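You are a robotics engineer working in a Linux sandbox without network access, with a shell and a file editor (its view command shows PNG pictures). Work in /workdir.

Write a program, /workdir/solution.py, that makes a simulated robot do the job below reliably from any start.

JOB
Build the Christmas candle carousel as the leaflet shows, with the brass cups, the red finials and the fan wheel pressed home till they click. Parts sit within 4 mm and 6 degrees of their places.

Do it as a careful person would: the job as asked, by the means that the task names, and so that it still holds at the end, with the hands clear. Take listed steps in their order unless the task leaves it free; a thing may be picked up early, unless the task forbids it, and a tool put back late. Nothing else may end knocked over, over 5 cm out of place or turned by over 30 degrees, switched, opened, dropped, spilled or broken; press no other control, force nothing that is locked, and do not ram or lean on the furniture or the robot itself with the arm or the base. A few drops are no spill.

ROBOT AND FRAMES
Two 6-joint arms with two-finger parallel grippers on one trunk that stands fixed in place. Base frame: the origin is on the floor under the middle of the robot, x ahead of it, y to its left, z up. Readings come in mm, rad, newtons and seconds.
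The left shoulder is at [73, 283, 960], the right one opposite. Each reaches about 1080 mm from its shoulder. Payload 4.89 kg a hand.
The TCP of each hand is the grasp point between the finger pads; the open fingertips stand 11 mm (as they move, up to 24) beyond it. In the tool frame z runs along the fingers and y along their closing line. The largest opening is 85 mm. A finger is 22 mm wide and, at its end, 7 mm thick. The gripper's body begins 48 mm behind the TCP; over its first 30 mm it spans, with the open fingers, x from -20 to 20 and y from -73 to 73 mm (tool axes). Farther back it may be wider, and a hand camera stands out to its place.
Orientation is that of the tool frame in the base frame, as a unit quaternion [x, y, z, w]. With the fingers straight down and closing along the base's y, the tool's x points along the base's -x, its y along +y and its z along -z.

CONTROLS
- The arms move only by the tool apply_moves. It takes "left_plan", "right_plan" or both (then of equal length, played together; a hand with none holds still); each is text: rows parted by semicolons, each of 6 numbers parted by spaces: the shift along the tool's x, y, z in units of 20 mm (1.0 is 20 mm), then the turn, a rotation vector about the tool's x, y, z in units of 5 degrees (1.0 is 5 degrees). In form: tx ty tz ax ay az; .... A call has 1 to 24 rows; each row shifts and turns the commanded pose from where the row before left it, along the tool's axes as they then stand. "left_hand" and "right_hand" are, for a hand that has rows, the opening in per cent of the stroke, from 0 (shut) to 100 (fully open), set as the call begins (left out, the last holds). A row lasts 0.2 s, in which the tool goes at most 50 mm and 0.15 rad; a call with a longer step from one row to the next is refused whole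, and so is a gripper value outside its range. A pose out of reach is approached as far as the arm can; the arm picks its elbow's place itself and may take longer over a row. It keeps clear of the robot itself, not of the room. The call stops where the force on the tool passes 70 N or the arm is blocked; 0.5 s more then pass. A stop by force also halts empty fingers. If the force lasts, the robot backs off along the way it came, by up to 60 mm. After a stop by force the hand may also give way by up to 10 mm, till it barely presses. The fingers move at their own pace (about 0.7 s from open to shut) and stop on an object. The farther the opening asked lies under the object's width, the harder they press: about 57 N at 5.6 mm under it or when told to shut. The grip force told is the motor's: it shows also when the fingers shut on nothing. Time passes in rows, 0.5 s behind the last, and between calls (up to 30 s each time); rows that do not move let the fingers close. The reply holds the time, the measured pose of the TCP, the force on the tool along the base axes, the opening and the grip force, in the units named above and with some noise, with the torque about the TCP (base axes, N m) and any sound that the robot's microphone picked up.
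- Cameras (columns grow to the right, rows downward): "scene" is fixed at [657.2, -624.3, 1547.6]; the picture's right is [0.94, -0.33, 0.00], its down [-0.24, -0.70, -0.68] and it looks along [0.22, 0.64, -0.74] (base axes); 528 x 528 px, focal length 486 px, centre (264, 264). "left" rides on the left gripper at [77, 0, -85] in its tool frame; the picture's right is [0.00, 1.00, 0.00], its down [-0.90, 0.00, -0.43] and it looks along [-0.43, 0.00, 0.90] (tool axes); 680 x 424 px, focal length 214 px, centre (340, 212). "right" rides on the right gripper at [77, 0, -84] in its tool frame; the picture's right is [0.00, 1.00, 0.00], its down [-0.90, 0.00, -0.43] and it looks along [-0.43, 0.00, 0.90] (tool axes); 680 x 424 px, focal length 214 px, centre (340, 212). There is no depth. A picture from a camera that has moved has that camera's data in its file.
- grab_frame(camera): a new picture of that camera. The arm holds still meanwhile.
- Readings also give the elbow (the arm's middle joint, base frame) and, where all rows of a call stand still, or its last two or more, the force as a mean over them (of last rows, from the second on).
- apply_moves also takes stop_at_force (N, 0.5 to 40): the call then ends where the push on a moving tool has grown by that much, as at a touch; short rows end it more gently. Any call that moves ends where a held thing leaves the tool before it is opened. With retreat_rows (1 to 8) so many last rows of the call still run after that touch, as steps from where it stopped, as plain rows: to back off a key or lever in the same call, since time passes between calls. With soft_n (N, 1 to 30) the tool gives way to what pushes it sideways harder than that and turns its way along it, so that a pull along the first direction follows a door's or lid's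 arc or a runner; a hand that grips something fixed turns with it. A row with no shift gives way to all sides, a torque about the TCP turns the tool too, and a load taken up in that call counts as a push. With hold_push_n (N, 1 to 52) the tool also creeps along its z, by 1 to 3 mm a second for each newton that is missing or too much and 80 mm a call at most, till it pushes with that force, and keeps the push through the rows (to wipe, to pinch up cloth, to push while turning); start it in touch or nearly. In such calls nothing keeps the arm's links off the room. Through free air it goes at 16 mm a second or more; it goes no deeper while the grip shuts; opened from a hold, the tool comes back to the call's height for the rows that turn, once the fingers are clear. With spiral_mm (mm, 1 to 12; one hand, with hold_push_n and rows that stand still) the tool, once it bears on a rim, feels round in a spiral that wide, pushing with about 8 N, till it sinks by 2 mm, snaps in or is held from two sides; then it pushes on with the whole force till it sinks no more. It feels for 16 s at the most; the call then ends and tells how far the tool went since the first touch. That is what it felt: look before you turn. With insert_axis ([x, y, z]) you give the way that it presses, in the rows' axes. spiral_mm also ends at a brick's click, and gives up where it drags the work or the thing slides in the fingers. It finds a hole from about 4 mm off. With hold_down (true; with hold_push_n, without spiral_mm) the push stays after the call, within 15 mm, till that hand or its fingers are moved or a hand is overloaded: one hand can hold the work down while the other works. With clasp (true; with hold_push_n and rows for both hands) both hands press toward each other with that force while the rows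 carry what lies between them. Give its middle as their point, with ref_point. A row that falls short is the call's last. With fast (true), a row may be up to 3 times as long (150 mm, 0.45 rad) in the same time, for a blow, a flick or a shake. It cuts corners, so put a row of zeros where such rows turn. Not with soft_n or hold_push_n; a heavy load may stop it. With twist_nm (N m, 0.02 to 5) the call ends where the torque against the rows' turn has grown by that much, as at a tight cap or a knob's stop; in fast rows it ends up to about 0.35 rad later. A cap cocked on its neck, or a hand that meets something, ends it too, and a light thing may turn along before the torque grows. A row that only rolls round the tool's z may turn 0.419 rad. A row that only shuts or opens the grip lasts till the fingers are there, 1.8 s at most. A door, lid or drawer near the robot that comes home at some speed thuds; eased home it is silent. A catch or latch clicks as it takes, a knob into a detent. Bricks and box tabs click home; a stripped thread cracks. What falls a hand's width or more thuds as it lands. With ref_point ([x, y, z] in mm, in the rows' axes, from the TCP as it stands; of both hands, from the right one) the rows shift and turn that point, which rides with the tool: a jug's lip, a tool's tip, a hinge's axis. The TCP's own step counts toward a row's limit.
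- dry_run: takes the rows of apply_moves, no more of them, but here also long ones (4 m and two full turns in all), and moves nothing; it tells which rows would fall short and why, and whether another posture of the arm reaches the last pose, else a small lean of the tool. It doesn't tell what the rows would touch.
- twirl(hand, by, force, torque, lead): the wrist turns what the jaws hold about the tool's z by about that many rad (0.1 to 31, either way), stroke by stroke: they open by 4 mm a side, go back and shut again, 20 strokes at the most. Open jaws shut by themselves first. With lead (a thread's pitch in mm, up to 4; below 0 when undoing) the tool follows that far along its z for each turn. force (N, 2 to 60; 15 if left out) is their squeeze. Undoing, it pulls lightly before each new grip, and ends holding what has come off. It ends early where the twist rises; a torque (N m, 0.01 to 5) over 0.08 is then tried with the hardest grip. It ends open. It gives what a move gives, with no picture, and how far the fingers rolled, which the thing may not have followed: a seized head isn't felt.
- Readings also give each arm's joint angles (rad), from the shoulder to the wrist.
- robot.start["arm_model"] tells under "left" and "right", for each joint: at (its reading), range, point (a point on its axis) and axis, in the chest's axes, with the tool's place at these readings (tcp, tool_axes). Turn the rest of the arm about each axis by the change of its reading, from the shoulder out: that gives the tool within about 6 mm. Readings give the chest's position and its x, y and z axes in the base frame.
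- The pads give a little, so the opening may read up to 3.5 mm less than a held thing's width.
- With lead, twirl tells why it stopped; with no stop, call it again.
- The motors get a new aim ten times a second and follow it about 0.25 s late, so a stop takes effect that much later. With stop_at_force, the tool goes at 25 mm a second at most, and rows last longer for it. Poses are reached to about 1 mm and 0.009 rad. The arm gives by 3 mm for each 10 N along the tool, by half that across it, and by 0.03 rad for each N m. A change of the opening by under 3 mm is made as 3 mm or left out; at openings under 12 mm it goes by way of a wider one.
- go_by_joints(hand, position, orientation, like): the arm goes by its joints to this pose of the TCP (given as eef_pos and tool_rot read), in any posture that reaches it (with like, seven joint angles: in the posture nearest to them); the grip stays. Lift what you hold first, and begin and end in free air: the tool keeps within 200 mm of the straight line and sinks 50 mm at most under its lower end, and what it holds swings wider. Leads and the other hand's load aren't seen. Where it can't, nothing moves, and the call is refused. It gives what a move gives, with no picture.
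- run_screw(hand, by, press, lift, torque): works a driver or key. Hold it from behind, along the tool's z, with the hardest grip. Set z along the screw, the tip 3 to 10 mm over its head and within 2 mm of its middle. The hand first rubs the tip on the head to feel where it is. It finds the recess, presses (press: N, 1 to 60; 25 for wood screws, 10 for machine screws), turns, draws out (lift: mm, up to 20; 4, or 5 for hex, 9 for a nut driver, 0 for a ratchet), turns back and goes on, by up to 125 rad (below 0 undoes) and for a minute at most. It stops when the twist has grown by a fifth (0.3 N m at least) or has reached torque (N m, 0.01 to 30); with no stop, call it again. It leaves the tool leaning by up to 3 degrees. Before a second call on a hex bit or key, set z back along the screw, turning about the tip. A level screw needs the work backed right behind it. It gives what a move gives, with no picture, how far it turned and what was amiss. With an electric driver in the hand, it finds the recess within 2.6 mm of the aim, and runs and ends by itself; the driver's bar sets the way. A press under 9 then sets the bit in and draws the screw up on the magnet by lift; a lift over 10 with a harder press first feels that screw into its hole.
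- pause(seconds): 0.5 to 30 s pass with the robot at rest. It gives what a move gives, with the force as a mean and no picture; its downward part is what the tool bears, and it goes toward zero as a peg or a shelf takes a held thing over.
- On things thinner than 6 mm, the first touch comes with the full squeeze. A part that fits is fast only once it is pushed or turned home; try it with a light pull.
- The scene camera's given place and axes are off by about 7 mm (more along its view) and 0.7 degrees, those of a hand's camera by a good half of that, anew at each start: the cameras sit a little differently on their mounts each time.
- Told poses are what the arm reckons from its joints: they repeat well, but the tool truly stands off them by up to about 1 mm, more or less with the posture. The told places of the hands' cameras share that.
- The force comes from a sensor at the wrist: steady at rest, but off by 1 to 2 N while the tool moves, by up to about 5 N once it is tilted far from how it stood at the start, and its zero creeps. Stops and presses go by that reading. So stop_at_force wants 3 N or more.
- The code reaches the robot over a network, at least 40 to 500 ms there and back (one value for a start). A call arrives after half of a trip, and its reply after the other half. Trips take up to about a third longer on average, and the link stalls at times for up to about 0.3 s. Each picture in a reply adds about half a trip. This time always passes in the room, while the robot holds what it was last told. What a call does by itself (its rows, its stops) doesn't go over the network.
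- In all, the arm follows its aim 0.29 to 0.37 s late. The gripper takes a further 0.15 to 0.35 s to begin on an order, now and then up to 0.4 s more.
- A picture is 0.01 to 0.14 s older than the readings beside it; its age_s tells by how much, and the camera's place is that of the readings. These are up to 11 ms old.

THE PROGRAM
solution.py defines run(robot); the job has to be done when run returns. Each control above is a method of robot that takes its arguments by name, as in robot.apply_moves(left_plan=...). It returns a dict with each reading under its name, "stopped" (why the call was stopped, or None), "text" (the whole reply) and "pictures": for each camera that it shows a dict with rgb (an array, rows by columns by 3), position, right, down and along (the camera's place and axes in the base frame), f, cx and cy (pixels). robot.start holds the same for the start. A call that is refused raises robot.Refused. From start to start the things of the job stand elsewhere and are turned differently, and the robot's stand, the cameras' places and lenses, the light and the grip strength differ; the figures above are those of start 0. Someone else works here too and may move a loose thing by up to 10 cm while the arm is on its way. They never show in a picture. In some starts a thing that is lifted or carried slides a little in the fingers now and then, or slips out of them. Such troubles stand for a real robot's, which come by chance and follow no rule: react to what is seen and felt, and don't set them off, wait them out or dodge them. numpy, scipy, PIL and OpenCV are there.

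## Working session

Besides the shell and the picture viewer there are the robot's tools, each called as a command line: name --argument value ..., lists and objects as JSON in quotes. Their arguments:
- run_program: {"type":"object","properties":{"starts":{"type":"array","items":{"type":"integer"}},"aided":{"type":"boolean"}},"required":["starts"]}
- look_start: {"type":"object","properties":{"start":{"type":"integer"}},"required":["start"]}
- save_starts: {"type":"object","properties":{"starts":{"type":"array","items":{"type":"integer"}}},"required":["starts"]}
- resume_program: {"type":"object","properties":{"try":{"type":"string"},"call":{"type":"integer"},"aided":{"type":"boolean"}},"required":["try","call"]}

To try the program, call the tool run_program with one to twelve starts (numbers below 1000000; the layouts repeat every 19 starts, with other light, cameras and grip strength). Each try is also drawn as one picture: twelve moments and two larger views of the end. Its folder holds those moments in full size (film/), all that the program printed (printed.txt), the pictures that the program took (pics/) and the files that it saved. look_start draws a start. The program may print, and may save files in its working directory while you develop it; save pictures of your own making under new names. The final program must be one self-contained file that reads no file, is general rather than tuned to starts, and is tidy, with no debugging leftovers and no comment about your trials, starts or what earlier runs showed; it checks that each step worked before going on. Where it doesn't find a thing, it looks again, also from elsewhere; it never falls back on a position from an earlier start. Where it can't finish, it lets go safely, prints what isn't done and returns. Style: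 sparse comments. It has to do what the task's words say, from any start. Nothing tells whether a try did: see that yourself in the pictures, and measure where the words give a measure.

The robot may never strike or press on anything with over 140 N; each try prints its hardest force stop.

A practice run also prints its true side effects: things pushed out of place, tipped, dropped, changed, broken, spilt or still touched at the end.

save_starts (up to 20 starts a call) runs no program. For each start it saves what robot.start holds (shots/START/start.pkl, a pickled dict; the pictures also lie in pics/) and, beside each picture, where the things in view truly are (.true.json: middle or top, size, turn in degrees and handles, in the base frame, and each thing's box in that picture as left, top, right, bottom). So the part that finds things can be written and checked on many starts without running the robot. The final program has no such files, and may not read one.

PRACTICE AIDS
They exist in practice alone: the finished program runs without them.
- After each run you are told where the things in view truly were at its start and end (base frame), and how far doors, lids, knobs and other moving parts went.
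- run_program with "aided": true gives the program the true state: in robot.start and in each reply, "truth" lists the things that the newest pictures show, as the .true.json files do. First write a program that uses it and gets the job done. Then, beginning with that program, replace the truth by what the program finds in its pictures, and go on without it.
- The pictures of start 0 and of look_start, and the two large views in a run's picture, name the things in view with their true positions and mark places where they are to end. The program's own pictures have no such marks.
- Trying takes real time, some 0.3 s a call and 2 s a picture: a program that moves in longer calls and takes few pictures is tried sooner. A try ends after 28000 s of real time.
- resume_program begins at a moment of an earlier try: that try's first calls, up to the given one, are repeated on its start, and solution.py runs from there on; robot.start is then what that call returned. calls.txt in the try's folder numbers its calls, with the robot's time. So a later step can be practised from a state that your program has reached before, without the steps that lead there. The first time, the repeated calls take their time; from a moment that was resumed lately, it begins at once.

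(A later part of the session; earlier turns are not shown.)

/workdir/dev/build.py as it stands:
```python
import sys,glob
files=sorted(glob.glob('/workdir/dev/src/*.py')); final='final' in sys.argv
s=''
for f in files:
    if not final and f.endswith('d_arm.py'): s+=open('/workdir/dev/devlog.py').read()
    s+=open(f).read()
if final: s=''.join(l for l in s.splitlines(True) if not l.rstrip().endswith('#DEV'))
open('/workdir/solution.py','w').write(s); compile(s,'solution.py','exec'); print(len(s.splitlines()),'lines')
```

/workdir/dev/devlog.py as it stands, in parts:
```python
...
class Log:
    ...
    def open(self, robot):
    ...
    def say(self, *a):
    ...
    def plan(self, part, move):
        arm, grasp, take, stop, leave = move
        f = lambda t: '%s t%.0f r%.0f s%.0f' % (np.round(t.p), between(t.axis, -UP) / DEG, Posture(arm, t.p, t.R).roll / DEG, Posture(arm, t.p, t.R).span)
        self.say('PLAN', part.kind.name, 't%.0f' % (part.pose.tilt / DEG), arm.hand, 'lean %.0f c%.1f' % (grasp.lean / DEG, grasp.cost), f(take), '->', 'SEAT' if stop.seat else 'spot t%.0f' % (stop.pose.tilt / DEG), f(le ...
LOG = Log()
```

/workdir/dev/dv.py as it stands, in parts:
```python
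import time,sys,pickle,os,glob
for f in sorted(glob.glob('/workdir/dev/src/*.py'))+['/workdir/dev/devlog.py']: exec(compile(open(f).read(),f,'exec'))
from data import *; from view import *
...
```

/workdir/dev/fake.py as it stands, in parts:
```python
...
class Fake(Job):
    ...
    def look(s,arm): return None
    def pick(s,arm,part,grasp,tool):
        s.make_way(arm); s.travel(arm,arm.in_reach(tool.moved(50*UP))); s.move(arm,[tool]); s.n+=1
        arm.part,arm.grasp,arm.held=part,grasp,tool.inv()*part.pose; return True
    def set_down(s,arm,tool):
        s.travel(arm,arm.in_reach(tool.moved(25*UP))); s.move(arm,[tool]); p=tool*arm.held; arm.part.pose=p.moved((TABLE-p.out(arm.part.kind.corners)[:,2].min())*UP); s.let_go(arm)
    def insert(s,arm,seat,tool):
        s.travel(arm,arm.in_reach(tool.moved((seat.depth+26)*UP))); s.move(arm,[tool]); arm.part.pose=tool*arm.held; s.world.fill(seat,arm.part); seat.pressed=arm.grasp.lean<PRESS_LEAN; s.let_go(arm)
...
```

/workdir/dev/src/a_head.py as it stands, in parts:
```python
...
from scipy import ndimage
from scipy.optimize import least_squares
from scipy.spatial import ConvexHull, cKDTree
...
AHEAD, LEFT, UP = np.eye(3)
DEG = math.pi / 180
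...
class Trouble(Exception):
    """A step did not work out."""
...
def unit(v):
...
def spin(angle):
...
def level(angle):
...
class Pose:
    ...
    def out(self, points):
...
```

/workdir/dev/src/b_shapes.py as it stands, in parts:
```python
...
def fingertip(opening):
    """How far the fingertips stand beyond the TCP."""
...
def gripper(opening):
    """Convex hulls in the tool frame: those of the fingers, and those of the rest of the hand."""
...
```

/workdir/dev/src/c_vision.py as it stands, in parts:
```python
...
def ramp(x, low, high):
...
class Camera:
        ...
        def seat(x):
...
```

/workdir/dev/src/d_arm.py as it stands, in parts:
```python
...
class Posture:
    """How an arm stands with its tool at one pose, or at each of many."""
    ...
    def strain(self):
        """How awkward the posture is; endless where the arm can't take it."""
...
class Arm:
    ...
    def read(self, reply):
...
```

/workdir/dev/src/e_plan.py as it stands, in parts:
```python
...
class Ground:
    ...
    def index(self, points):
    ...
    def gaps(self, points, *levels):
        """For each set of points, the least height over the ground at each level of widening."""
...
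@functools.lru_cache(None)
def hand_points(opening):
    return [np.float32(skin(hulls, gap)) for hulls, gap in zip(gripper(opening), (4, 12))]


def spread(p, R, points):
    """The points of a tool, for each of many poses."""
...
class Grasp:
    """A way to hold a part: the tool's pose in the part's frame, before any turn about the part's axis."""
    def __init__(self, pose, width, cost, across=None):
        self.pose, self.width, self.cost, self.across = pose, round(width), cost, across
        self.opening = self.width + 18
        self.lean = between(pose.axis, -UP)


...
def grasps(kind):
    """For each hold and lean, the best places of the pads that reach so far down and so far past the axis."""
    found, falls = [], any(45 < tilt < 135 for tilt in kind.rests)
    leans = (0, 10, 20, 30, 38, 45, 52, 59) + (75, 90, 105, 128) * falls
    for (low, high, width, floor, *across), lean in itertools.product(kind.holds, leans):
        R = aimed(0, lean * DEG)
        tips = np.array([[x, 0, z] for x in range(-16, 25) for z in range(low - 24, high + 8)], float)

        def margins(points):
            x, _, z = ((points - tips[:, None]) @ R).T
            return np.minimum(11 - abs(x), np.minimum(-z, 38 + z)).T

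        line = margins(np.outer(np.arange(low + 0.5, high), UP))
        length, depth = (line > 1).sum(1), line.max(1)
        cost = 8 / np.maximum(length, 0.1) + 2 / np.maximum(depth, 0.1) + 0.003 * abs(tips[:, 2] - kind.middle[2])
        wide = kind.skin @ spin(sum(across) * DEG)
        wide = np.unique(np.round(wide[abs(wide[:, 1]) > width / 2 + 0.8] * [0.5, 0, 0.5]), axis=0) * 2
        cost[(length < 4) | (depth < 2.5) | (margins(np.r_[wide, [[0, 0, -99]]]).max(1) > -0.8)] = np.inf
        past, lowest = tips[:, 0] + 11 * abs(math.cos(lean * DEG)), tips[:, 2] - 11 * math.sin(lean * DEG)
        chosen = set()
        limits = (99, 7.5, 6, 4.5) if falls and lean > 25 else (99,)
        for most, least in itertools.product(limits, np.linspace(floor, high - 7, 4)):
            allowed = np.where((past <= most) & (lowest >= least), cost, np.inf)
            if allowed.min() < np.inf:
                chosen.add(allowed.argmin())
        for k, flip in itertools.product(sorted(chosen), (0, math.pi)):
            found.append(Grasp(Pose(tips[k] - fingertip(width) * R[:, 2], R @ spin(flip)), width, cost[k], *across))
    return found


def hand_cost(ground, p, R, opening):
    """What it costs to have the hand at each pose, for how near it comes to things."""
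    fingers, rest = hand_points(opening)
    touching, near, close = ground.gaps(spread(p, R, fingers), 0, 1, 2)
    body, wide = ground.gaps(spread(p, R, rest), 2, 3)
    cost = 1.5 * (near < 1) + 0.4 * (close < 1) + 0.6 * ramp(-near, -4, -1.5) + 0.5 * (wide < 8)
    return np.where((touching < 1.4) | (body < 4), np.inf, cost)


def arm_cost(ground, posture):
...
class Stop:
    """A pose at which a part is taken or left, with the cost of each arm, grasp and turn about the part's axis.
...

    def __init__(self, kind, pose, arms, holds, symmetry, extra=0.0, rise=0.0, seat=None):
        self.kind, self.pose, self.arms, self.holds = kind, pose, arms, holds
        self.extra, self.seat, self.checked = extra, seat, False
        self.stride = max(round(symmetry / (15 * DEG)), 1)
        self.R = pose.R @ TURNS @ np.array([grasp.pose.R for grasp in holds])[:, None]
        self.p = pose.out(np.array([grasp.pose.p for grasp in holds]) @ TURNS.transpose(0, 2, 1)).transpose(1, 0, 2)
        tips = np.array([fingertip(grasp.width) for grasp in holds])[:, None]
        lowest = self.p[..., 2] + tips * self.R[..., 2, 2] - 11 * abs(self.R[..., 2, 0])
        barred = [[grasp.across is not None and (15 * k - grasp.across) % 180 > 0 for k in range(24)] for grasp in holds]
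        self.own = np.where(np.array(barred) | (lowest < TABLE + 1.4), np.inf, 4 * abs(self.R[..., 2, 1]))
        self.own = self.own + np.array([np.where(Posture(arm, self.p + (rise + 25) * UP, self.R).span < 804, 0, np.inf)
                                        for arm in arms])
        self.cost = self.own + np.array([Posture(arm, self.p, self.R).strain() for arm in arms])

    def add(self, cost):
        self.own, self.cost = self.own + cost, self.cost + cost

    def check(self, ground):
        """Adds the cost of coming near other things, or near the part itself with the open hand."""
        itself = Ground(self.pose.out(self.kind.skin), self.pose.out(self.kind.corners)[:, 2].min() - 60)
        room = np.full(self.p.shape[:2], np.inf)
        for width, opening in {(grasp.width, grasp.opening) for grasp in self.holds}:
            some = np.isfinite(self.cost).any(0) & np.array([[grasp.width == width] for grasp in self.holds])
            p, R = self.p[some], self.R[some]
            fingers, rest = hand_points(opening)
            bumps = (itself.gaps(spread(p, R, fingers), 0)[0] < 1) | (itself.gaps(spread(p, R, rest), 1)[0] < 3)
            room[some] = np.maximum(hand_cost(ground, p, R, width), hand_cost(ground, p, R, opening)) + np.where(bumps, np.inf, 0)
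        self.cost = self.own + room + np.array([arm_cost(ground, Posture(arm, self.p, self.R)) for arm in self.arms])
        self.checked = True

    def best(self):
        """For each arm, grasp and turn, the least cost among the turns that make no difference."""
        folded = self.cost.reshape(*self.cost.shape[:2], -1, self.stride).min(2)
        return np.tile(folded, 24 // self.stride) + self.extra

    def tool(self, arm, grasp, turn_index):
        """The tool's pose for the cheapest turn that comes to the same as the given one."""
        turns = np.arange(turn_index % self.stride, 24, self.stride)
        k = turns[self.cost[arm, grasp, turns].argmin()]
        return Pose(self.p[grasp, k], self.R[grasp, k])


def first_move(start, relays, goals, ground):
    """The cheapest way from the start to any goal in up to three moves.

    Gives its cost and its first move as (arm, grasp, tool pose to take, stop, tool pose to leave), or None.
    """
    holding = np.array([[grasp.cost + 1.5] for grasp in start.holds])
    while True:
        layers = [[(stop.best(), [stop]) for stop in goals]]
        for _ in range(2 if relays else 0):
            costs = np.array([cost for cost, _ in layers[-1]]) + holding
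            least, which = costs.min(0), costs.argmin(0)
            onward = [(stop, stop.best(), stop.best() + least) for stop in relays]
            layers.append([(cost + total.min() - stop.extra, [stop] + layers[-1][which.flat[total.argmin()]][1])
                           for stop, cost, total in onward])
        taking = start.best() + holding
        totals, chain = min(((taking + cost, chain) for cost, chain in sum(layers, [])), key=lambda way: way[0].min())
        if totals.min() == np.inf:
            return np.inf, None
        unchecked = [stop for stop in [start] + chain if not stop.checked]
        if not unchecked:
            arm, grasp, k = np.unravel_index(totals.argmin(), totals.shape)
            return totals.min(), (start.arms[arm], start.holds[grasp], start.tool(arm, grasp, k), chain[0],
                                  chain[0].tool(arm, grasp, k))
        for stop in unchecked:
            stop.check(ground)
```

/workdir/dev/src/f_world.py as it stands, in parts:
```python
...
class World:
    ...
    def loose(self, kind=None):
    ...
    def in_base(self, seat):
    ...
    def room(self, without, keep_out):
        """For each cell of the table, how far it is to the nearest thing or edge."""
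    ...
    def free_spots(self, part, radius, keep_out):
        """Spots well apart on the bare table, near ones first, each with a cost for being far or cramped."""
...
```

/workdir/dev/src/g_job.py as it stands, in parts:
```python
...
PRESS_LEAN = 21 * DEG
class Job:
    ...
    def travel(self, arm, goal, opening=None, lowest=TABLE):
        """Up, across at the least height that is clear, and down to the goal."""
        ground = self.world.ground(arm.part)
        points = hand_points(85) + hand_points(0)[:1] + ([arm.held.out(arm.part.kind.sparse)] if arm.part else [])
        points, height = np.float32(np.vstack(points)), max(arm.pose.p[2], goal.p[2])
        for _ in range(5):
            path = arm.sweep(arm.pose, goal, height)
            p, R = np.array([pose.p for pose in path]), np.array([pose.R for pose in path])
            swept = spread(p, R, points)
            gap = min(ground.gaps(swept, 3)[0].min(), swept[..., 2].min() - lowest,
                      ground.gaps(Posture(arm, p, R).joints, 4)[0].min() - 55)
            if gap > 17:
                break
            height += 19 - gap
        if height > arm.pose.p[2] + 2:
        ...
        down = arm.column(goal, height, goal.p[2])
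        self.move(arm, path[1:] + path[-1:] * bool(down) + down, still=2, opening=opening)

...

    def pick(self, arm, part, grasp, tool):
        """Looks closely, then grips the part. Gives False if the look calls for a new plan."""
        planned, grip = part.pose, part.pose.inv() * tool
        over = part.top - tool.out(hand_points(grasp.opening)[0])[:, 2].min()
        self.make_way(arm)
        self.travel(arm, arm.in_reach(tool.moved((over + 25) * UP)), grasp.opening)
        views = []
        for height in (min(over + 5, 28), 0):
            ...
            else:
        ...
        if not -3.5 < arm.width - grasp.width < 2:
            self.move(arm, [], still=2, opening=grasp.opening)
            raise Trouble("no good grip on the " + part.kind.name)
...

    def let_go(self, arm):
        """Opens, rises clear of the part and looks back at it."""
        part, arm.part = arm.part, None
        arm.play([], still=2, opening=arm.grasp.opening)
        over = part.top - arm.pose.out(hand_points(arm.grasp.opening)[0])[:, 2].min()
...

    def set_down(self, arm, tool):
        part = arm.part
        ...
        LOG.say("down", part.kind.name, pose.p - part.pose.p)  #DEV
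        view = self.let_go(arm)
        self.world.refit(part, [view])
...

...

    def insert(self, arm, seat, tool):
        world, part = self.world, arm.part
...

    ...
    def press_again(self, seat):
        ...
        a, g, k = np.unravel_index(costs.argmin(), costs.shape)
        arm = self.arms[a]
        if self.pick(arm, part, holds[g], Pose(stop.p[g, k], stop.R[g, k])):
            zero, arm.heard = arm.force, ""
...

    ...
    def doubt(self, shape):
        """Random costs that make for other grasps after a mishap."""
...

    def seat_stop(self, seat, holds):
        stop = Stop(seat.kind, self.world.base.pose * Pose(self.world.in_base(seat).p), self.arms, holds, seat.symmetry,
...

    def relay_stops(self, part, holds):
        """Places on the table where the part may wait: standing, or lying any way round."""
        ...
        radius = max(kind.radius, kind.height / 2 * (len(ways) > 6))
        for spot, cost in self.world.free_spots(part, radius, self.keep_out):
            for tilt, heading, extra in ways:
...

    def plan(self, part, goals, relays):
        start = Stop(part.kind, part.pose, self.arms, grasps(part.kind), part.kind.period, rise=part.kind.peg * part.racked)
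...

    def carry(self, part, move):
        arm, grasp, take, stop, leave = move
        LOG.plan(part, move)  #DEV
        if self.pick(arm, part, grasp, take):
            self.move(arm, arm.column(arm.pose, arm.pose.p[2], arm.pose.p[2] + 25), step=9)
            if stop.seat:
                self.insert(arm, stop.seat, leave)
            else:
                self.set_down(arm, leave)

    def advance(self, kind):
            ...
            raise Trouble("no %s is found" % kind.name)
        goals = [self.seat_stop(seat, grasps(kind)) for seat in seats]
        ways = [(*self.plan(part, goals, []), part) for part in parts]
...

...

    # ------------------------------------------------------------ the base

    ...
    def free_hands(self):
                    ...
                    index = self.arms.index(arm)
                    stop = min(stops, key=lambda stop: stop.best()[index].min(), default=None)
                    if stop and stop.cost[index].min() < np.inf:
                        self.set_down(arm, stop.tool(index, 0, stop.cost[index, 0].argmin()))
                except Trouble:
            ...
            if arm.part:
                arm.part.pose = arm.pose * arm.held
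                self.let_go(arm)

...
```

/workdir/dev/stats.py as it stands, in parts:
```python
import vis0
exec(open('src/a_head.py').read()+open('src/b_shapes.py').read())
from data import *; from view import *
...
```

View /workdir/pics/a.png

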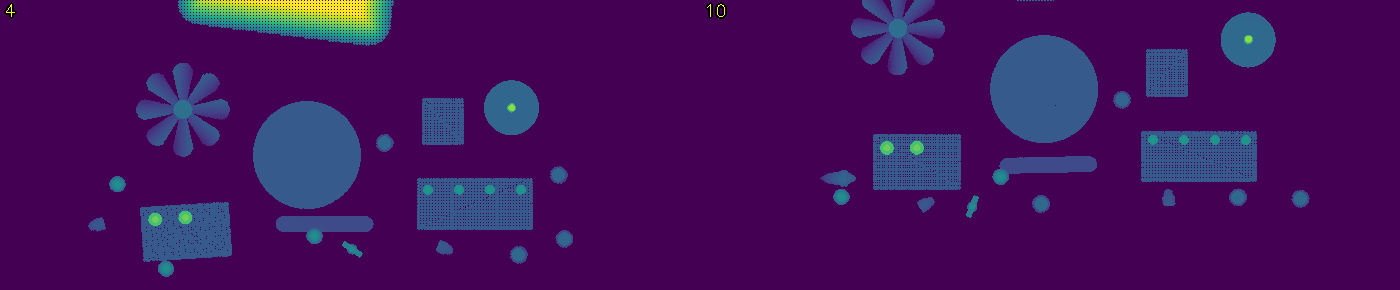

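```bash
cd /workdir/dev; python3 - <<'E'
s=open('src/e_plan.py').read()
s=s.replace('''        self.opening = self.width + 18
''','')
s=s.replace('''        for k, flip in itertools.product(sorted(chosen), (0, math.pi)):
            found.append(Grasp(Pose(tips[k] - fingertip(width) * R[:, 2], R @ spin(flip)), width, cost[k], *across))
''','''        for k, flip, along in itertools.product(sorted(chosen), (0, math.pi), (0, -45, 45) if kind is BAR else [0]):
            pose = Pose(tips[k] - fingertip(width) * R[:, 2] + along * AHEAD, R @ spin(flip))
            found.append(Grasp(pose, width, cost[k] + abs(along) / 30, *across))
''')
s=s.replace("zip(gripper(opening), (4, 12))","zip(gripper(opening), (4, 10))")
s=s.replace('''    body, wide = ground.gaps(spread(p, R, rest), 2, 3)
    cost = 1.5 * (near < 1) + 0.4 * (close < 1) + 0.6 * ramp(-near, -4, -1.5) + 0.5 * (wide < 8)
''','''    body, beside, wide = ground.gaps(spread(p, R, rest), 1, 2, 3)
    cost = 1.2 * (near < 1) + 0.4 * (close < 1) + 0.5 * ramp(-touching, -4, -1.5) + 1.2 * (beside < 4) + 0.4 * (wide < 8)
''')
a=s.index("        room = np.full(self.p.shape[:2], np.inf)"); b=s.index("        self.cost = self.own + room")
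s=s[:a]+'''        room = np.full(self.p.shape[:2], np.inf)
        self.opening, widths = np.zeros(room.shape, int), np.array([[grasp.width] for grasp in self.holds])
        for width in np.unique(widths):
            some = np.isfinite(self.cost).any(0) & (widths == width)
            shut = room.copy()
            shut[some] = hand_cost(ground, self.p[some], self.R[some], width)
            for play, extra in ((18, 0), (9, 1)):
                some &= room > shut + extra
                p, R = self.p[some], self.R[some]
                fingers, rest = hand_points(width + play)
                bumps = (itself.gaps(spread(p, R, fingers), 0)[0] < 1) | (itself.gaps(spread(p, R, rest), 0)[0] < 3)
                cost = np.maximum(shut[some], hand_cost(ground, p, R, width + play)) + np.where(bumps, np.inf, extra)
                self.opening[some] = np.where(cost < room[some], width + play, self.opening[some])
                room[some] = np.minimum(room[some], cost)
'''+s[b:]
s=s.replace('''    def tool(self, arm, grasp, turn_index):
        """The tool's pose for the cheapest turn that comes to the same as the given one."""
        turns = np.arange(turn_index % self.stride, 24, self.stride)
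        k = turns[self.cost[arm, grasp, turns].argmin()]
        return Pose(self.p[grasp, k], self.R[grasp, k])
''','''    def hand(self, arm, grasp, turn_index):
        """The tool's pose and the opening, for the cheapest turn that comes to the same as the given one."""
        turns = np.arange(turn_index % self.stride, 24, self.stride)
        k = turns[self.cost[arm, grasp, turns].argmin()]
        return Pose(self.p[grasp, k], self.R[grasp, k]), int(self.opening[grasp, k])
''')
s=s.replace("in up to three moves","in up to four moves").replace("(arm, grasp, tool pose to take, stop, tool pose to leave)","(arm, grasp, hand that takes, stop, hand that leaves)").replace("range(2 if relays else 0)","range(3 if relays else 0)").replace("start.tool(","start.hand(").replace("chain[0].tool(","chain[0].hand(")
s=s.replace('''    holding = np.array([[grasp.cost + 1.5] for grasp in start.holds])
''','''    holding = np.array([[grasp.cost + 1.5] for grasp in start.holds], np.float32)
''')
s=s.replace('''        self.cost = self.own + np.array([Posture(arm, self.p, self.R).strain() for arm in arms])

    def add(self, cost):
        self.own, self.cost = self.own + cost, self.cost + cost
''','''        self.own += added
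        self.rate(self.own + np.array([Posture(arm, self.p, self.R).strain() for arm in arms]))

    def rate(self, cost):
        """best: for each arm, grasp and turn, the least cost among the turns that make no difference."""
        self.cost = cost
        folded = np.float32(cost.reshape(*cost.shape[:2], -1, self.stride).min(2) + self.extra)
        self.best = np.tile(folded, 24 // self.stride) if self.stride > 1 else folded
''')
s=s.replace("extra=0.0, rise=0.0, seat=None):","extra=0.0, rise=0.0, seat=None, added=0.0):")
s=s.replace("        self.cost = self.own + room + np.array([arm_cost(ground, Posture(arm, self.p, self.R)) for arm in self.arms])\n","        self.rate(self.own + room + np.array([arm_cost(ground, Posture(arm, self.p, self.R)) for arm in self.arms]))\n")
a=s.index("    def best(self):"); b=s.index("    def hand(self")
s=s[:a]+s[b:]
a=s.index("    while True:\n        layers"); b=s.index("        if totals.min() == np.inf:")
s=s[:a]+'''    while True:
        layers = [[(stop.best, [stop]) for stop in goals]]
        for _ in range(3 if relays else 0):
            costs = np.array(np.broadcast_arrays(*[cost for cost, _ in layers[-1]], relays[0].best))[:-1] + holding
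            least, which = costs.min(0), costs.argmin(0)
            onward = [(stop, stop.best + least) for stop in relays]
            layers.append([(stop.best + total.min() - stop.extra, [stop] + layers[-1][which.flat[total.argmin()]][1])
                           for stop, total in onward])
        taking = start.best + holding
        totals, chain = min(((taking + cost, chain) for cost, chain in sum(layers, [])), key=lambda way: way[0].min())
'''+s[b:]
open('src/e_plan.py','w').write(s)

s=open('src/g_job.py').read()
s=s.replace('''    def pick(self, arm, part, grasp, tool):
''','''    def pick(self, arm, part, grasp, tool, opening):
''')
s=s.replace("hand_points(grasp.opening)","hand_points(opening)").replace("* UP)), grasp.opening)","* UP)), opening)").replace("opening=grasp.opening","opening=opening")
s=s.replace("def let_go(self, arm):","def let_go(self, arm, opening):").replace("arm.grasp.opening","opening")
s=s.replace("def set_down(self, arm, tool):","def set_down(self, arm, tool, opening):").replace("def insert(self, arm, seat, tool):","def insert(self, arm, seat, tool, opening):")
s=s.replace('''                arm.part.pose = arm.pose * arm.held
                self.let_go(arm)''','''                arm.part.pose = arm.pose * arm.held
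                self.let_go(arm, arm.grasp.width + 9)''').replace("self.let_go(arm)","self.let_go(arm, opening)")
s=s.replace('''        arm = self.arms[a]
        if self.pick(arm, part, holds[g], Pose(stop.p[g, k], stop.R[g, k])):''','''        arm, opening = self.arms[a], int(stop.opening[g, k])
        if self.pick(arm, part, holds[g], Pose(stop.p[g, k], stop.R[g, k]), opening):''')
s=s.replace("self.pick(arm, part, grasp, take)","self.pick(arm, part, grasp, *take)").replace("stop.seat, leave)","stop.seat, *leave)").replace("self.set_down(arm, leave)","self.set_down(arm, *leave)")
s=s.replace("stop.best()[index]","stop.best[index]").replace("self.set_down(arm, stop.tool(index, 0,","self.set_down(arm, *stop.hand(index, 0,")
a=s.index("    def seat_stop(self"); b=s.index("    def relay_stops(")
s=s[:a]+'''    def seat_stops(self, seat):
        kind, holds, stops = seat.kind, grasps(seat.kind), []
        added = np.array([[0.5 * grasp.cost + 6 * (seat.clicks and grasp.lean > PRESS_LEAN)] for grasp in holds])
        for twist in (0, 60 * DEG) if kind is TURNTABLE else [0]:
            pose = self.world.base.pose * Pose(self.world.in_base(seat).p, spin(twist))
            # A tree right behind the shaft is the hardest to put in.
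            extra = 5 * max(pose.R[0] @ unit(hole) - 0.5 for hole in TREE_HOLES) if kind is TURNTABLE else 0
            stops.append(Stop(kind, pose, self.arms, holds, kind.period, extra, seat.depth - 10, seat, added))
        return stops

'''+s[b:]
s=s.replace("def relay_stops(self, part, holds):","def relay_stops(self, part, holds, shunned=()):").replace("self.world.free_spots(part, radius, self.keep_out)","self.world.free_spots(part, radius, np.vstack([self.keep_out, *shunned]))")
a=s.index("    def plan(self, part"); b=s.index("    def carry(")
s=s[:a]+'''    def start_stop(self, part):
        kind, holds = part.kind, grasps(part.kind)
        return Stop(kind, part.pose, self.arms, holds, kind.period, rise=kind.peg * part.racked,
                    added=self.doubt((2, len(holds), 24)))

'''+s[b:]
a=s.index("        goals = [self.seat_stop(seat"); b=s.index("    # ------------------------------------------------------------ the base")
s=s[:a]+'''        goals, ways = [self.seat_stops(seat) for seat in seats], []
        for part in parts:
            start, ground, relays = self.start_stop(part), self.world.ground(part), None
            ways.append([first_move(start, [], stops, ground) for stops in goals])
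            for k, stops in enumerate(goals):
                if ways[-1][k][0] > 8:
                    relays = relays or self.relay_stops(part, grasps(kind))
                    ways[-1][k] = first_move(start, relays, stops, ground)
        costs = np.minimum([[cost for cost, _ in row] for row in ways], 99)
        i, j = min(zip(*linear_sum_assignment(costs)), key=lambda pair: costs[pair])
        if costs[i, j] == 99:
            i, j = np.unravel_index(costs.argmin(), costs.shape)
        LOG.say("cost", kind.name, costs.tolist() and np.round(costs).astype(int).tolist())  #DEV
        if ways[i][j][1]:
            self.carry(parts[i], ways[i][j][1])
        elif not self.free(parts):
            raise Trouble("the %s can't be reached" % kind.name)

    def put_aside(self, parts, shunned=()):
        """Moves the tallest of the parts that can be moved to a free spot. Gives False if there is none."""
        for part in sorted(parts, key=lambda part: -part.top):
            stops = self.relay_stops(part, grasps(part.kind), shunned)
            move = stops and first_move(self.start_stop(part), [], stops, self.world.ground(part))[1]
            if move:
                self.carry(part, move)
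                return True
        return False

    def free(self, parts):
        """Moves a thing away that crowds one of the parts."""
        outline = np.vstack([part.pose.out(part.kind.sparse) for part in parts])
        near = cKDTree(outline[:, :2])
        crowd = [other for other in self.world.loose() if other not in parts and not other.racked
                 and near.query(other.pose.out(other.kind.sparse)[:, :2])[0].min() < 45]
        return self.put_aside(crowd, [outline + 40 * level(a) for a in range(6)])

'''+s[b:]
open('src/g_job.py','w').write(s)
s=open('src/a_head.py').read()
s=s.replace("import least_squares","import least_squares, linear_sum_assignment")
open('src/a_head.py','w').write(s)
s=open('devlog.py').read()
s=s.replace("f(take)","f(take[0]), take[1]").replace("f(leave))","f(leave[0]), leave[1])")
open('devlog.py','w').write(s)
s=open('fake.py').read()
s=s.replace("grasp,tool):","grasp,tool,o):").replace("arm,tool):","arm,tool,o):").replace("seat,tool):","seat,tool,o):").replace("s.let_go(arm)","s.let_go(arm,o)")
open('fake.py','w').write(s)
E
export OMP_NUM_THREADS=1 OPENBLAS_NUM_THREADS=1; python3 fake.py 0 2 4 6 8 10 12 14 16 18 > o0.txt 2>&1 & python3 fake.py 1 3 5 7 9 11 13 15 17 > o1.txt 2>&1; wait; cat o0.txt o1.txt | grep -v "is built"; grep -h "PLAN.*SEAT" cache_*.txt | awk '{k=$4; for(i=1;i<=NF;i++) if($i=="lean") print k,$(i+1)}' | sort | uniq -c | awk '{printf "%s/%s:%s  ",$2,$3,$1}'; echo; grep "PLAN.*spot" cache_*.txt | grep -v "finial\|cross" | cut -c7-170
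```

```text
0  parts 20 carries 27 bad 0 sim 663 cpu 38
2  parts 20 carries 24 bad 0 sim 625 cpu 25
4  parts 20 carries 23 bad 0 sim 607 cpu 21
6  parts 20 carries 27 bad 0 sim 684 cpu 35
8  parts 20 carries 22 bad 0 sim 551 cpu 21
10  parts 20 carries 26 bad 0 sim 699 cpu 33
12  parts 20 carries 23 bad 0 sim 574 cpu 27
0 TROUBLE no cup is found
14 STUCK parts 19 carries 8 bad 0 sim 263 cpu 7
16  parts 20 carries 23 bad 0 sim 611 cpu 22
18  parts 20 carries 25 bad 0 sim 647 cpu 28
1  parts 20 carries 26 bad 0 sim 648 cpu 35
3  parts 20 carries 24 bad 0 sim 637 cpu 24
5  parts 20 carries 25 bad 0 sim 645 cpu 23
7  parts 20 carries 24 bad 0 sim 635 cpu 26
9  parts 20 carries 22 bad 0 sim 569 cpu 24
11  parts 20 carries 24 bad 0 sim 649 cpu 25
13  parts 20 carries 27 bad 0 sim 695 cpu 27
15  parts 20 carries 24 bad 0 sim 573 cpu 25
17  parts 20 carries 24 bad 0 sim 644 cpu 23
candle/0:51  candle/10:20  candle/20:1  cross/0:15  cross/10:3  cup/0:61  cup/10:12  cup/20:2  fan/0:3  fan/10:11  fan/20:4  finial/0:35  finial/10:1  pillar/0:31  pillar/10:4  pillar/20:1  star/0:13  star/10:4  star/20:1  tree/20:47  tree/30:7  tree/59:3  turntable/0:4  turntable/10:4  turntable/20:5  turntable/30:1  turntable/38:3  turntable/52:1  turntable/59:1  
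0.txt:0 0 PLAN cup t0 right lean 0 c0.7 [728.  73. 776.] t0 r-5 s722 39 -> spot t0 [ 740. -134.  777.] t0 r-3 s628 39
0.txt:0 20 PLAN tree t102 left lean 105 c1.2 [888. 184. 772.] t3 r52 s742 45 -> spot t101 [948. 250. 773.] t4 r-2 s779 45
0.txt:0 180 PLAN tree t101 left lean 105 c1.2 [948. 250. 773.] t4 r-2 s779 45 -> spot t101 [769. 465. 773.] t4 r-31 s587 45
0.txt:0 595 PLAN fan wheel t0 left lean 38 c0.9 [1090.  351.  784.] t38 r9 s795 50 -> spot t0 [878. 661. 786.] t38 r-4 s619 50
1.txt:0 0 PLAN star t0 left lean 0 c0.5 [682.  78. 795.] t0 r17 s603 24 -> spot t0 [890. 235. 795.] t0 r-3 s744 24
1.txt:0 21 PLAN cup t0 left lean 0 c0.7 [715. -86. 777.] t0 r-1 s720 39 -> spot t0 [ 695. -134.  777.] t0 r-2 s734 39
10.txt:0 551 PLAN cup t0 left lean 0 c0.7 [731.  17. 777.] t0 r4 s675 39 -> spot t0 [830. 133. 777.] t0 r-11 s713 39
10.txt:0 607 PLAN fan wheel t0 left lean 38 c0.9 [1076.  303.  784.] t38 r2 s786 50 -> spot t0 [914. 476. 786.] t38 r-2 s620 50
11.txt:0 569 PLAN tree t0 left lean 0 c1.0 [719. 160. 777.] t0 r3 s598 45 -> spot t0 [701. -92. 777.] t0 r1 s712 45
11.txt:0 22 PLAN star t0 right lean 0 c0.5 [744.  57. 796.] t0 r-65 s727 24 -> spot t0 [ 725. -296.  795.] t0 r-1 s568 24
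13.txt:0 649 PLAN tree t0 left lean 10 c1.3 [700.  60. 780.] t10 r-32 s658 45 -> spot t0 [704. 169. 780.] t10 r5 s627 45
13.txt:0 22 PLAN cup t0 right lean 0 c0.7 [ 802. -115.  776.] t0 r-39 s692 39 -> spot t0 [ 692. -137.  777.] t0 r-2 s583 39
15.txt:0 695 PLAN star t0 left lean 0 c0.5 [707.   6. 795.] t0 r12 s661 24 -> spot t0 [815. 238. 795.] t0 r-4 s670 24
16.txt:0 263 PLAN tree t0 left lean 0 c1.0 [676.  42. 776.] t0 r-4 s613 45 -> spot t0 [704. 274. 777.] t0 r-1 s550 45
18.txt:0 611 PLAN tree t0 left lean 10 c1.3 [734.  96. 781.] t10 r-16 s599 45 -> spot t0 [839. 163. 780.] t10 r6 s669 45
18.txt:0 22 PLAN cup t0 right lean 0 c0.7 [ 744. -127.  777.] t0 r-49 s634 39 -> spot t0 [ 689. -257.  777.] t0 r3 s539 39
3.txt:0 648 PLAN tree t0 right lean 10 c1.3 [693.  21. 780.] t10 r17 s625 45 -> spot t0 [734. 166. 780.] t10 r2 s744 45
4.txt:0 625 PLAN cup t0 right lean 0 c0.7 [853. -70. 777.] t0 r2 s758 39 -> spot t0 [650. -98. 777.] t0 r2 s562 39
5.txt:0 637 PLAN tree t1 left lean 10 c1.3 [727. 186. 781.] t10 r-0 s639 45 -> spot t0 [773. 292. 780.] t10 r0 s660 45
5.txt:0 21 PLAN tree t0 left lean 0 c1.0 [696.  99. 776.] t0 r5 s602 45 -> spot t0 [698. 256. 777.] t0 r-3 s548 45
5.txt:0 33 PLAN cup t0 right lean 0 c0.7 [748.   6. 777.] t0 r34 s700 39 -> spot t0 [ 731. -329.  777.] t0 r-4 s567 39
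6.txt:0 607 PLAN tree t0 left lean 10 c1.3 [752.  52. 780.] t10 r-5 s634 45 -> spot t0 [884. 163. 780.] t10 r7 s713 45
6.txt:0 277 PLAN cup t106 left lean 105 c1.1 [ 719. -121.  770.] t1 r82 s742 39 -> spot t105 [ 674. -164.  771.] t0 r11 s738 39
6.txt:0 310 PLAN cup t105 right lean 45 c1.8 [ 663. -153.  765.] t60 r-118 s523 39 -> spot t0 [ 663. -175.  778.] t45 r-5 s400 39
```

```bash
cd /workdir/dev; wc -l src/*.py devlog.py build.py; cat src/a_head.py src/b_shapes.py
```

```text
  116 src/a_head.py
  148 src/b_shapes.py
  374 src/c_vision.py
  126 src/d_arm.py
  172 src/e_plan.py
  246 src/f_world.py
  492 src/g_job.py
   45 devlog.py
    8 build.py
 1727 total
"""Builds the candle carousel in the leaflet's order. Lengths are in mm, angles in rad."""
import copy
import functools
import itertools
import math

import cv2
import numpy as np
from scipy import ndimage
from scipy.optimize import least_squares, linear_sum_assignment
from scipy.spatial import ConvexHull, cKDTree
from scipy.spatial.transform import Rotation

HANDS = ("left", "right")
AHEAD, LEFT, UP = np.eye(3)
DEG = math.pi / 180
TABLE, RACK = 740.0, 760.0


class Trouble(Exception):
    """A step did not work out."""


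# ---------------------------------------------------------------- geometry

def norm(v):
    return float(np.linalg.norm(v))


def unit(v):
    return np.asarray(v, float) / max(norm(v), 1e-9)


def turn(rotvec):
    return cv2.Rodrigues(np.asarray(rotvec, float))[0]


def rotvec(R):
    return Rotation.from_matrix(R).as_rotvec()


def spin(angle):
    return turn(UP * angle)


def level(angle):
    return np.array([math.cos(angle), math.sin(angle), 0.0])


def bearing(v):
    return math.atan2(v[1], v[0])


def wrap(angle, period=2 * math.pi):
    return (angle + period / 2) % period - period / 2


def between(a, b):
    return math.acos(np.clip(unit(a) @ unit(b), -1, 1))


def apart(a, b):
    """Distance seen from above."""
    return math.hypot(a[0] - b[0], a[1] - b[1])


def swing(a, b):
    """The least rotation that takes direction a to direction b."""
    axis = np.cross(a, b)
    if norm(axis) < 1e-9:
        axis = np.cross(a, [0.3, 0.5, 0.8])
    return turn(unit(axis) * between(a, b))


class Pose:
    def __init__(self, p, R=None):
        self.p = np.array(p, float)
        self.R = np.eye(3) if R is None else np.array(R, float)

    def __mul__(self, other):
        return Pose(self.p + self.R @ other.p, self.R @ other.R)

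    def inv(self):
        return Pose(-self.p @ self.R, self.R.T)

    def out(self, points):
        return np.asarray(points, float) @ self.R.T + self.p

    def into(self, points):
        return (np.asarray(points, float) - self.p) @ self.R

    def moved(self, shift):
        return Pose(self.p + shift, self.R)

    def turned(self, R, about):
        return Pose(about + R @ (self.p - about), R @ self.R)

    def toward(self, other, share):
        return Pose(self.p + share * (other.p - self.p), self.R @ turn(share * rotvec(self.R.T @ other.R)))

    def angle_to(self, other):
        return norm(rotvec(self.R.T @ other.R))

    @property
    def axis(self):
        return self.R[:, 2]

    @property
    def tilt(self):
        return between(self.axis, UP)

    @property
    def yaw(self):
        return bearing(self.R[:, 0])


# ---------------------------------------------------------------- shapes: lists of (colour, corners of a convex piece)

def circle(radius, count):
    angles = np.arange(count) * 2 * math.pi / count
    return np.c_[np.cos(angles), np.sin(angles)] * radius * 2 / (1 + math.cos(math.pi / count))


def slab(outline, *heights):
    return np.array([[x, y, z] for z in heights for x, y in outline], float)


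def box(xs, ys, zs):
    return np.array(list(itertools.product(xs, ys, zs)), float)


def lathe(tone, *profile):
    count = 20 if max(r for _, r in profile) < 20 else 72
    return tone, np.vstack([slab(circle(r, count), z) for z, r in profile])


def hole(at, radius):
    return "black", slab(circle(radius, 20), 0) + at


def placed(pieces, pose):
    return [(tone, pose.out(corners)) for tone, corners in pieces]


def skin(hulls, gap):
    """Points on the faces of convex bodies, about gap apart."""
    points = []
    for corners in hulls:
        for a, b, c in corners[ConvexHull(corners, qhull_options="QJ").simplices]:
            n = int(max(norm(b - a), norm(c - a), norm(c - b)) / gap * 1.4) + 1
            i, j = np.triu_indices(n + 1)
            points.append(a + np.outer(i, b - a) / n + np.outer(j - i, c - a) / n)
    points = np.vstack(list(hulls) + points)
    return points[np.unique(np.round(points / gap), axis=0, return_index=True)[1]]


class Kind:
    """A sort of part. Its frame has the origin at its foot and z along its upright axis.

    holds: the stretches to grip, as (lowest z, highest z, width, z that the pads stay above), and for one that
    isn't round the closing line's angle to y. rests: the tilts in degrees at which it may come to rest.
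    period: the turn about z that leaves it looking the same, 0 if round. peg: how far it sinks into a hole.
    shaky: how unwelcome it is to stand it on the table.
    """

    def __init__(self, name, tone, middle, pieces, holds=(), rests=(0,), period=0, peg=0, shaky=0):
        self.name, self.tone, self.middle, self.pieces = name, tone, np.array([0, 0, middle], float), pieces
        self.holds, self.rests, self.period, self.peg, self.shaky = holds, rests, period * DEG, peg, shaky
        self.flat = any(len(hold) > 4 for hold in holds)
        solid = [corners for tone, corners in pieces if tone != "black"]
        self.corners = np.vstack(solid)
        self.radius = np.hypot(*self.corners[:, :2].T).max()
        self.height = self.corners[:, 2].max()
        self.skin = skin(solid, 2.0)
        self.sparse = skin(solid, 6.0)
        self.faces = [ConvexHull(corners).equations for corners in solid]

    def contains(self, points):
        return np.any([(points @ faces[:, :3].T + faces[:, 3]).max(1) < 1 for faces in self.faces], 0)

    def resting(self, at, tilt, heading, floor=TABLE):
        """The pose with the middle over a point and the lowest corner on a floor."""
        R = spin(heading) @ turn(AHEAD * tilt * DEG)
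        p = np.array([at[0], at[1], 0]) - R @ self.middle
        p[2] = floor - (self.corners @ R[2]).min()
        return Pose(p, R)

    def stances(self, at):
        """The ways it may rest over a point: (pose, what speaks for it beforehand)."""
        for tilt in self.rests:
            usual = 0.05 if tilt == self.rests[0] else -0.1 if tilt == 180 or self.height > 100 and tilt > 45 else 0
            floors = [(TABLE, 0)] + [(RACK, -0.05)] * (self is not BASE)
            floors += [(RACK - self.peg, 0.1 * (self.tone in ("wood", "red")))] * (self.peg > 0 and not tilt)
            headings = range(0, 360, 30) if tilt % 180 else range(0, 180, 15) if self.flat else [0]
            for (floor, bonus), heading in itertools.product(floors, headings):
                yield self.resting(at, tilt, heading * DEG, floor), usual + bonus


PILLAR_HOLES = [level(a * DEG) * 80 for a in (0, 180)]
CUP_HOLES = [level(a * DEG) * 84 for a in (55, 125, 235, 305)]
TREE_HOLES = [level(a * DEG) * 35 for a in (90, 210, 330)]
BLADE = np.array([[r, s * w, 12 + 0.53 * s * w + dz] for r, w in ((14, 4), (77, 18), (87, 13), (91, 4))
                  for s in (-1, 1) for dz in (-1, 1)])
STAR_ARM = np.array([[x, y, z] for x, z in ((0, 21), (5.3, 7.3), (0, -3), (-5.3, 7.3)) for y in (-3, 3)])
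BAR_OUTLINE = np.vstack([circle(13, 24) + [x, 0] for x in (-82, 82)])

BASE = Kind("base", "dark", 14, [lathe("dark", (0, 105), (20, 105)), hole(20 * UP, 4.6)]
            + [hole(p + 20 * UP, 6.6) for p in PILLAR_HOLES] + [hole(p + 20 * UP, 4.6) for p in CUP_HOLES],
            period=180)
TURNTABLE = Kind("turntable", "white", 25, [
    lathe("brass", (0, 3.7), (12, 3.7)), lathe("brass", (12, 15.5), (16, 15.5)), lathe("white", (16, 52), (30, 52)),
    lathe("wood", (30, 6.5), (100, 6.5)), lathe("brass", (100, 4), (182, 4))]
    + [hole(p + 30 * UP, 4.6) for p in TREE_HOLES],
    holds=[(103, 182, 8, 103), (38, 100, 13, 36)], rests=(0, 18, 108), period=120, peg=12, shaky=6)
TREE = Kind("tree", "green", 29, [
    lathe("wood", (0, 4), (8, 4)), lathe("dark", (8, 7.7), (15, 7.7)), lathe("green", (15, 13.5), (25, 13.5), (30, 9.5)),
    lathe("green", (30, 10.5), (39, 10.5), (45, 6.5)), lathe("green", (45, 7.5), (51, 7.5), (65, 0.5))],
    holds=[(15, 25, 26.6, 9)], rests=(0, 101, 52), peg=8, shaky=2.5)
CUP = Kind("cup", "brass", 18, [
    lathe("brass", (0, 3.8), (10, 3.8)), lathe("brass", (10, 15), (12, 15)), lathe("brass", (12, 10.4), (29, 10.4)),
    hole(29 * UP, 7.4)],
    holds=[(12, 29, 20.8, 13)], rests=(0, 48, 105, 180), peg=10, shaky=1)
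PILLAR = Kind("pillar", "wood", 68, [
    lathe("wood", (0, 5.7), (13, 5.7)), lathe("wood", (13, 12), (22, 12), (26, 8)),
    lathe("wood", (26, 8), (31, 10), (35, 9)), lathe("wood", (35, 9), (103, 9)),
    lathe("wood", (103, 9), (108, 10), (113, 8)), lathe("wood", (113, 8), (116, 10.7), (123, 10.7)),
    lathe("wood", (123, 3.8), (149, 3.8))],
    holds=[(114, 125, 21.5, 40), (40, 100, 18, 36)], rests=(0, 91), peg=13, shaky=6)
BAR = Kind("cross bar", "dark", 8, [("dark", slab(BAR_OUTLINE, 0, 14))] + [hole([x, 0, 14], 4.6) for x in (-80, 0, 80)],
           holds=[(0, 14, 26, 2, 0)], period=180)
FINIAL = Kind("finial", "red", 11, [
    lathe("red", (0, 10), (14, 10), (18, 5.5)), lathe("red", (16, 5), (21, 7), (25, 5.5), (27, 2.5))],
    holds=[(0, 14, 20, -1)], rests=(90, 0))
CANDLE = Kind("candle", "red", 34, [lathe("red", (0, 7), (60, 7), (68, 1.5))],
              holds=[(20, 60, 14, 18)], rests=(0, 90), peg=16, shaky=2)
FAN = Kind("fan wheel", "red", 20, [lathe("red", (0, 16), (36, 16)), hole(36 * UP, 3.6)]
           + [("wood", BLADE @ spin(k * 45 * DEG).T) for k in range(8)],
           holds=[(10, 36, 32, 21)], rests=(0, 180), period=45)
STAR = Kind("star", "brass", 32, [lathe("brass", (0, 2.8), (10, 2.8)), lathe("brass", (10, 7.5), (22, 7.5), (30, 3))]
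            + [("brass", STAR_ARM @ turn(LEFT * k * 72 * DEG).T + 38.7 * UP) for k in range(5)],
            holds=[(31, 56, 6, 31, 0), (10, 22, 15, -5, 90)], rests=(0, 97), period=180, peg=10, shaky=6)
STOCK = {BASE: 1, TURNTABLE: 1, TREE: 3, CUP: 4, PILLAR: 2, BAR: 1, FINIAL: 2, CANDLE: 4, FAN: 1, STAR: 1}


def fingertip(opening):
    """How far the fingertips stand beyond the TCP."""
    return 24.3 - 57.15 + math.sqrt(57.15 ** 2 - (opening / 2 - 5.5) ** 2)


def gripper(opening):
    """Convex hulls in the tool frame: those of the fingers, and those of the rest of the hand."""
    s, tip = opening / 2, fingertip(opening)
    fingers = [box((-11, 11), (s, s + 7.3), (tip - 38, tip)), box((-7.5, 7.5), (s + 7, s + 13.5), (tip - 40, tip - 6))]
    links = [(s, tip - 38), (s + 27, tip - 39), (s + 33, tip - 47), (62 + 0.13 * opening, -62 - 0.35 * opening),
             (38, -92), (6, -78)]
    linkage = np.array([[x, y, z] for y, z in links for x in (-18, 18)])
    palm = np.vstack([box((-14, 14), (-22, 22), [-48]), box((-20, 20), (-42, 42), (-75, -103))])
    lens = np.array([[x, y, z] for x, z in ((62, -96), (88, -83), (100, -107), (73, -119), (36, -126), (36, -112))
                     for y in (-14, 14)], float)
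    body = lathe("", (-101, 38), (-165, 38), (-170, 43), (-240, 43))[1]
    rest = [linkage, linkage * [1, -1, 1], palm, lens, box((-56, -32), (-17, 17), (-122, -84)), body]
    return fingers + [f * [1, -1, 1] for f in fingers], rest
```

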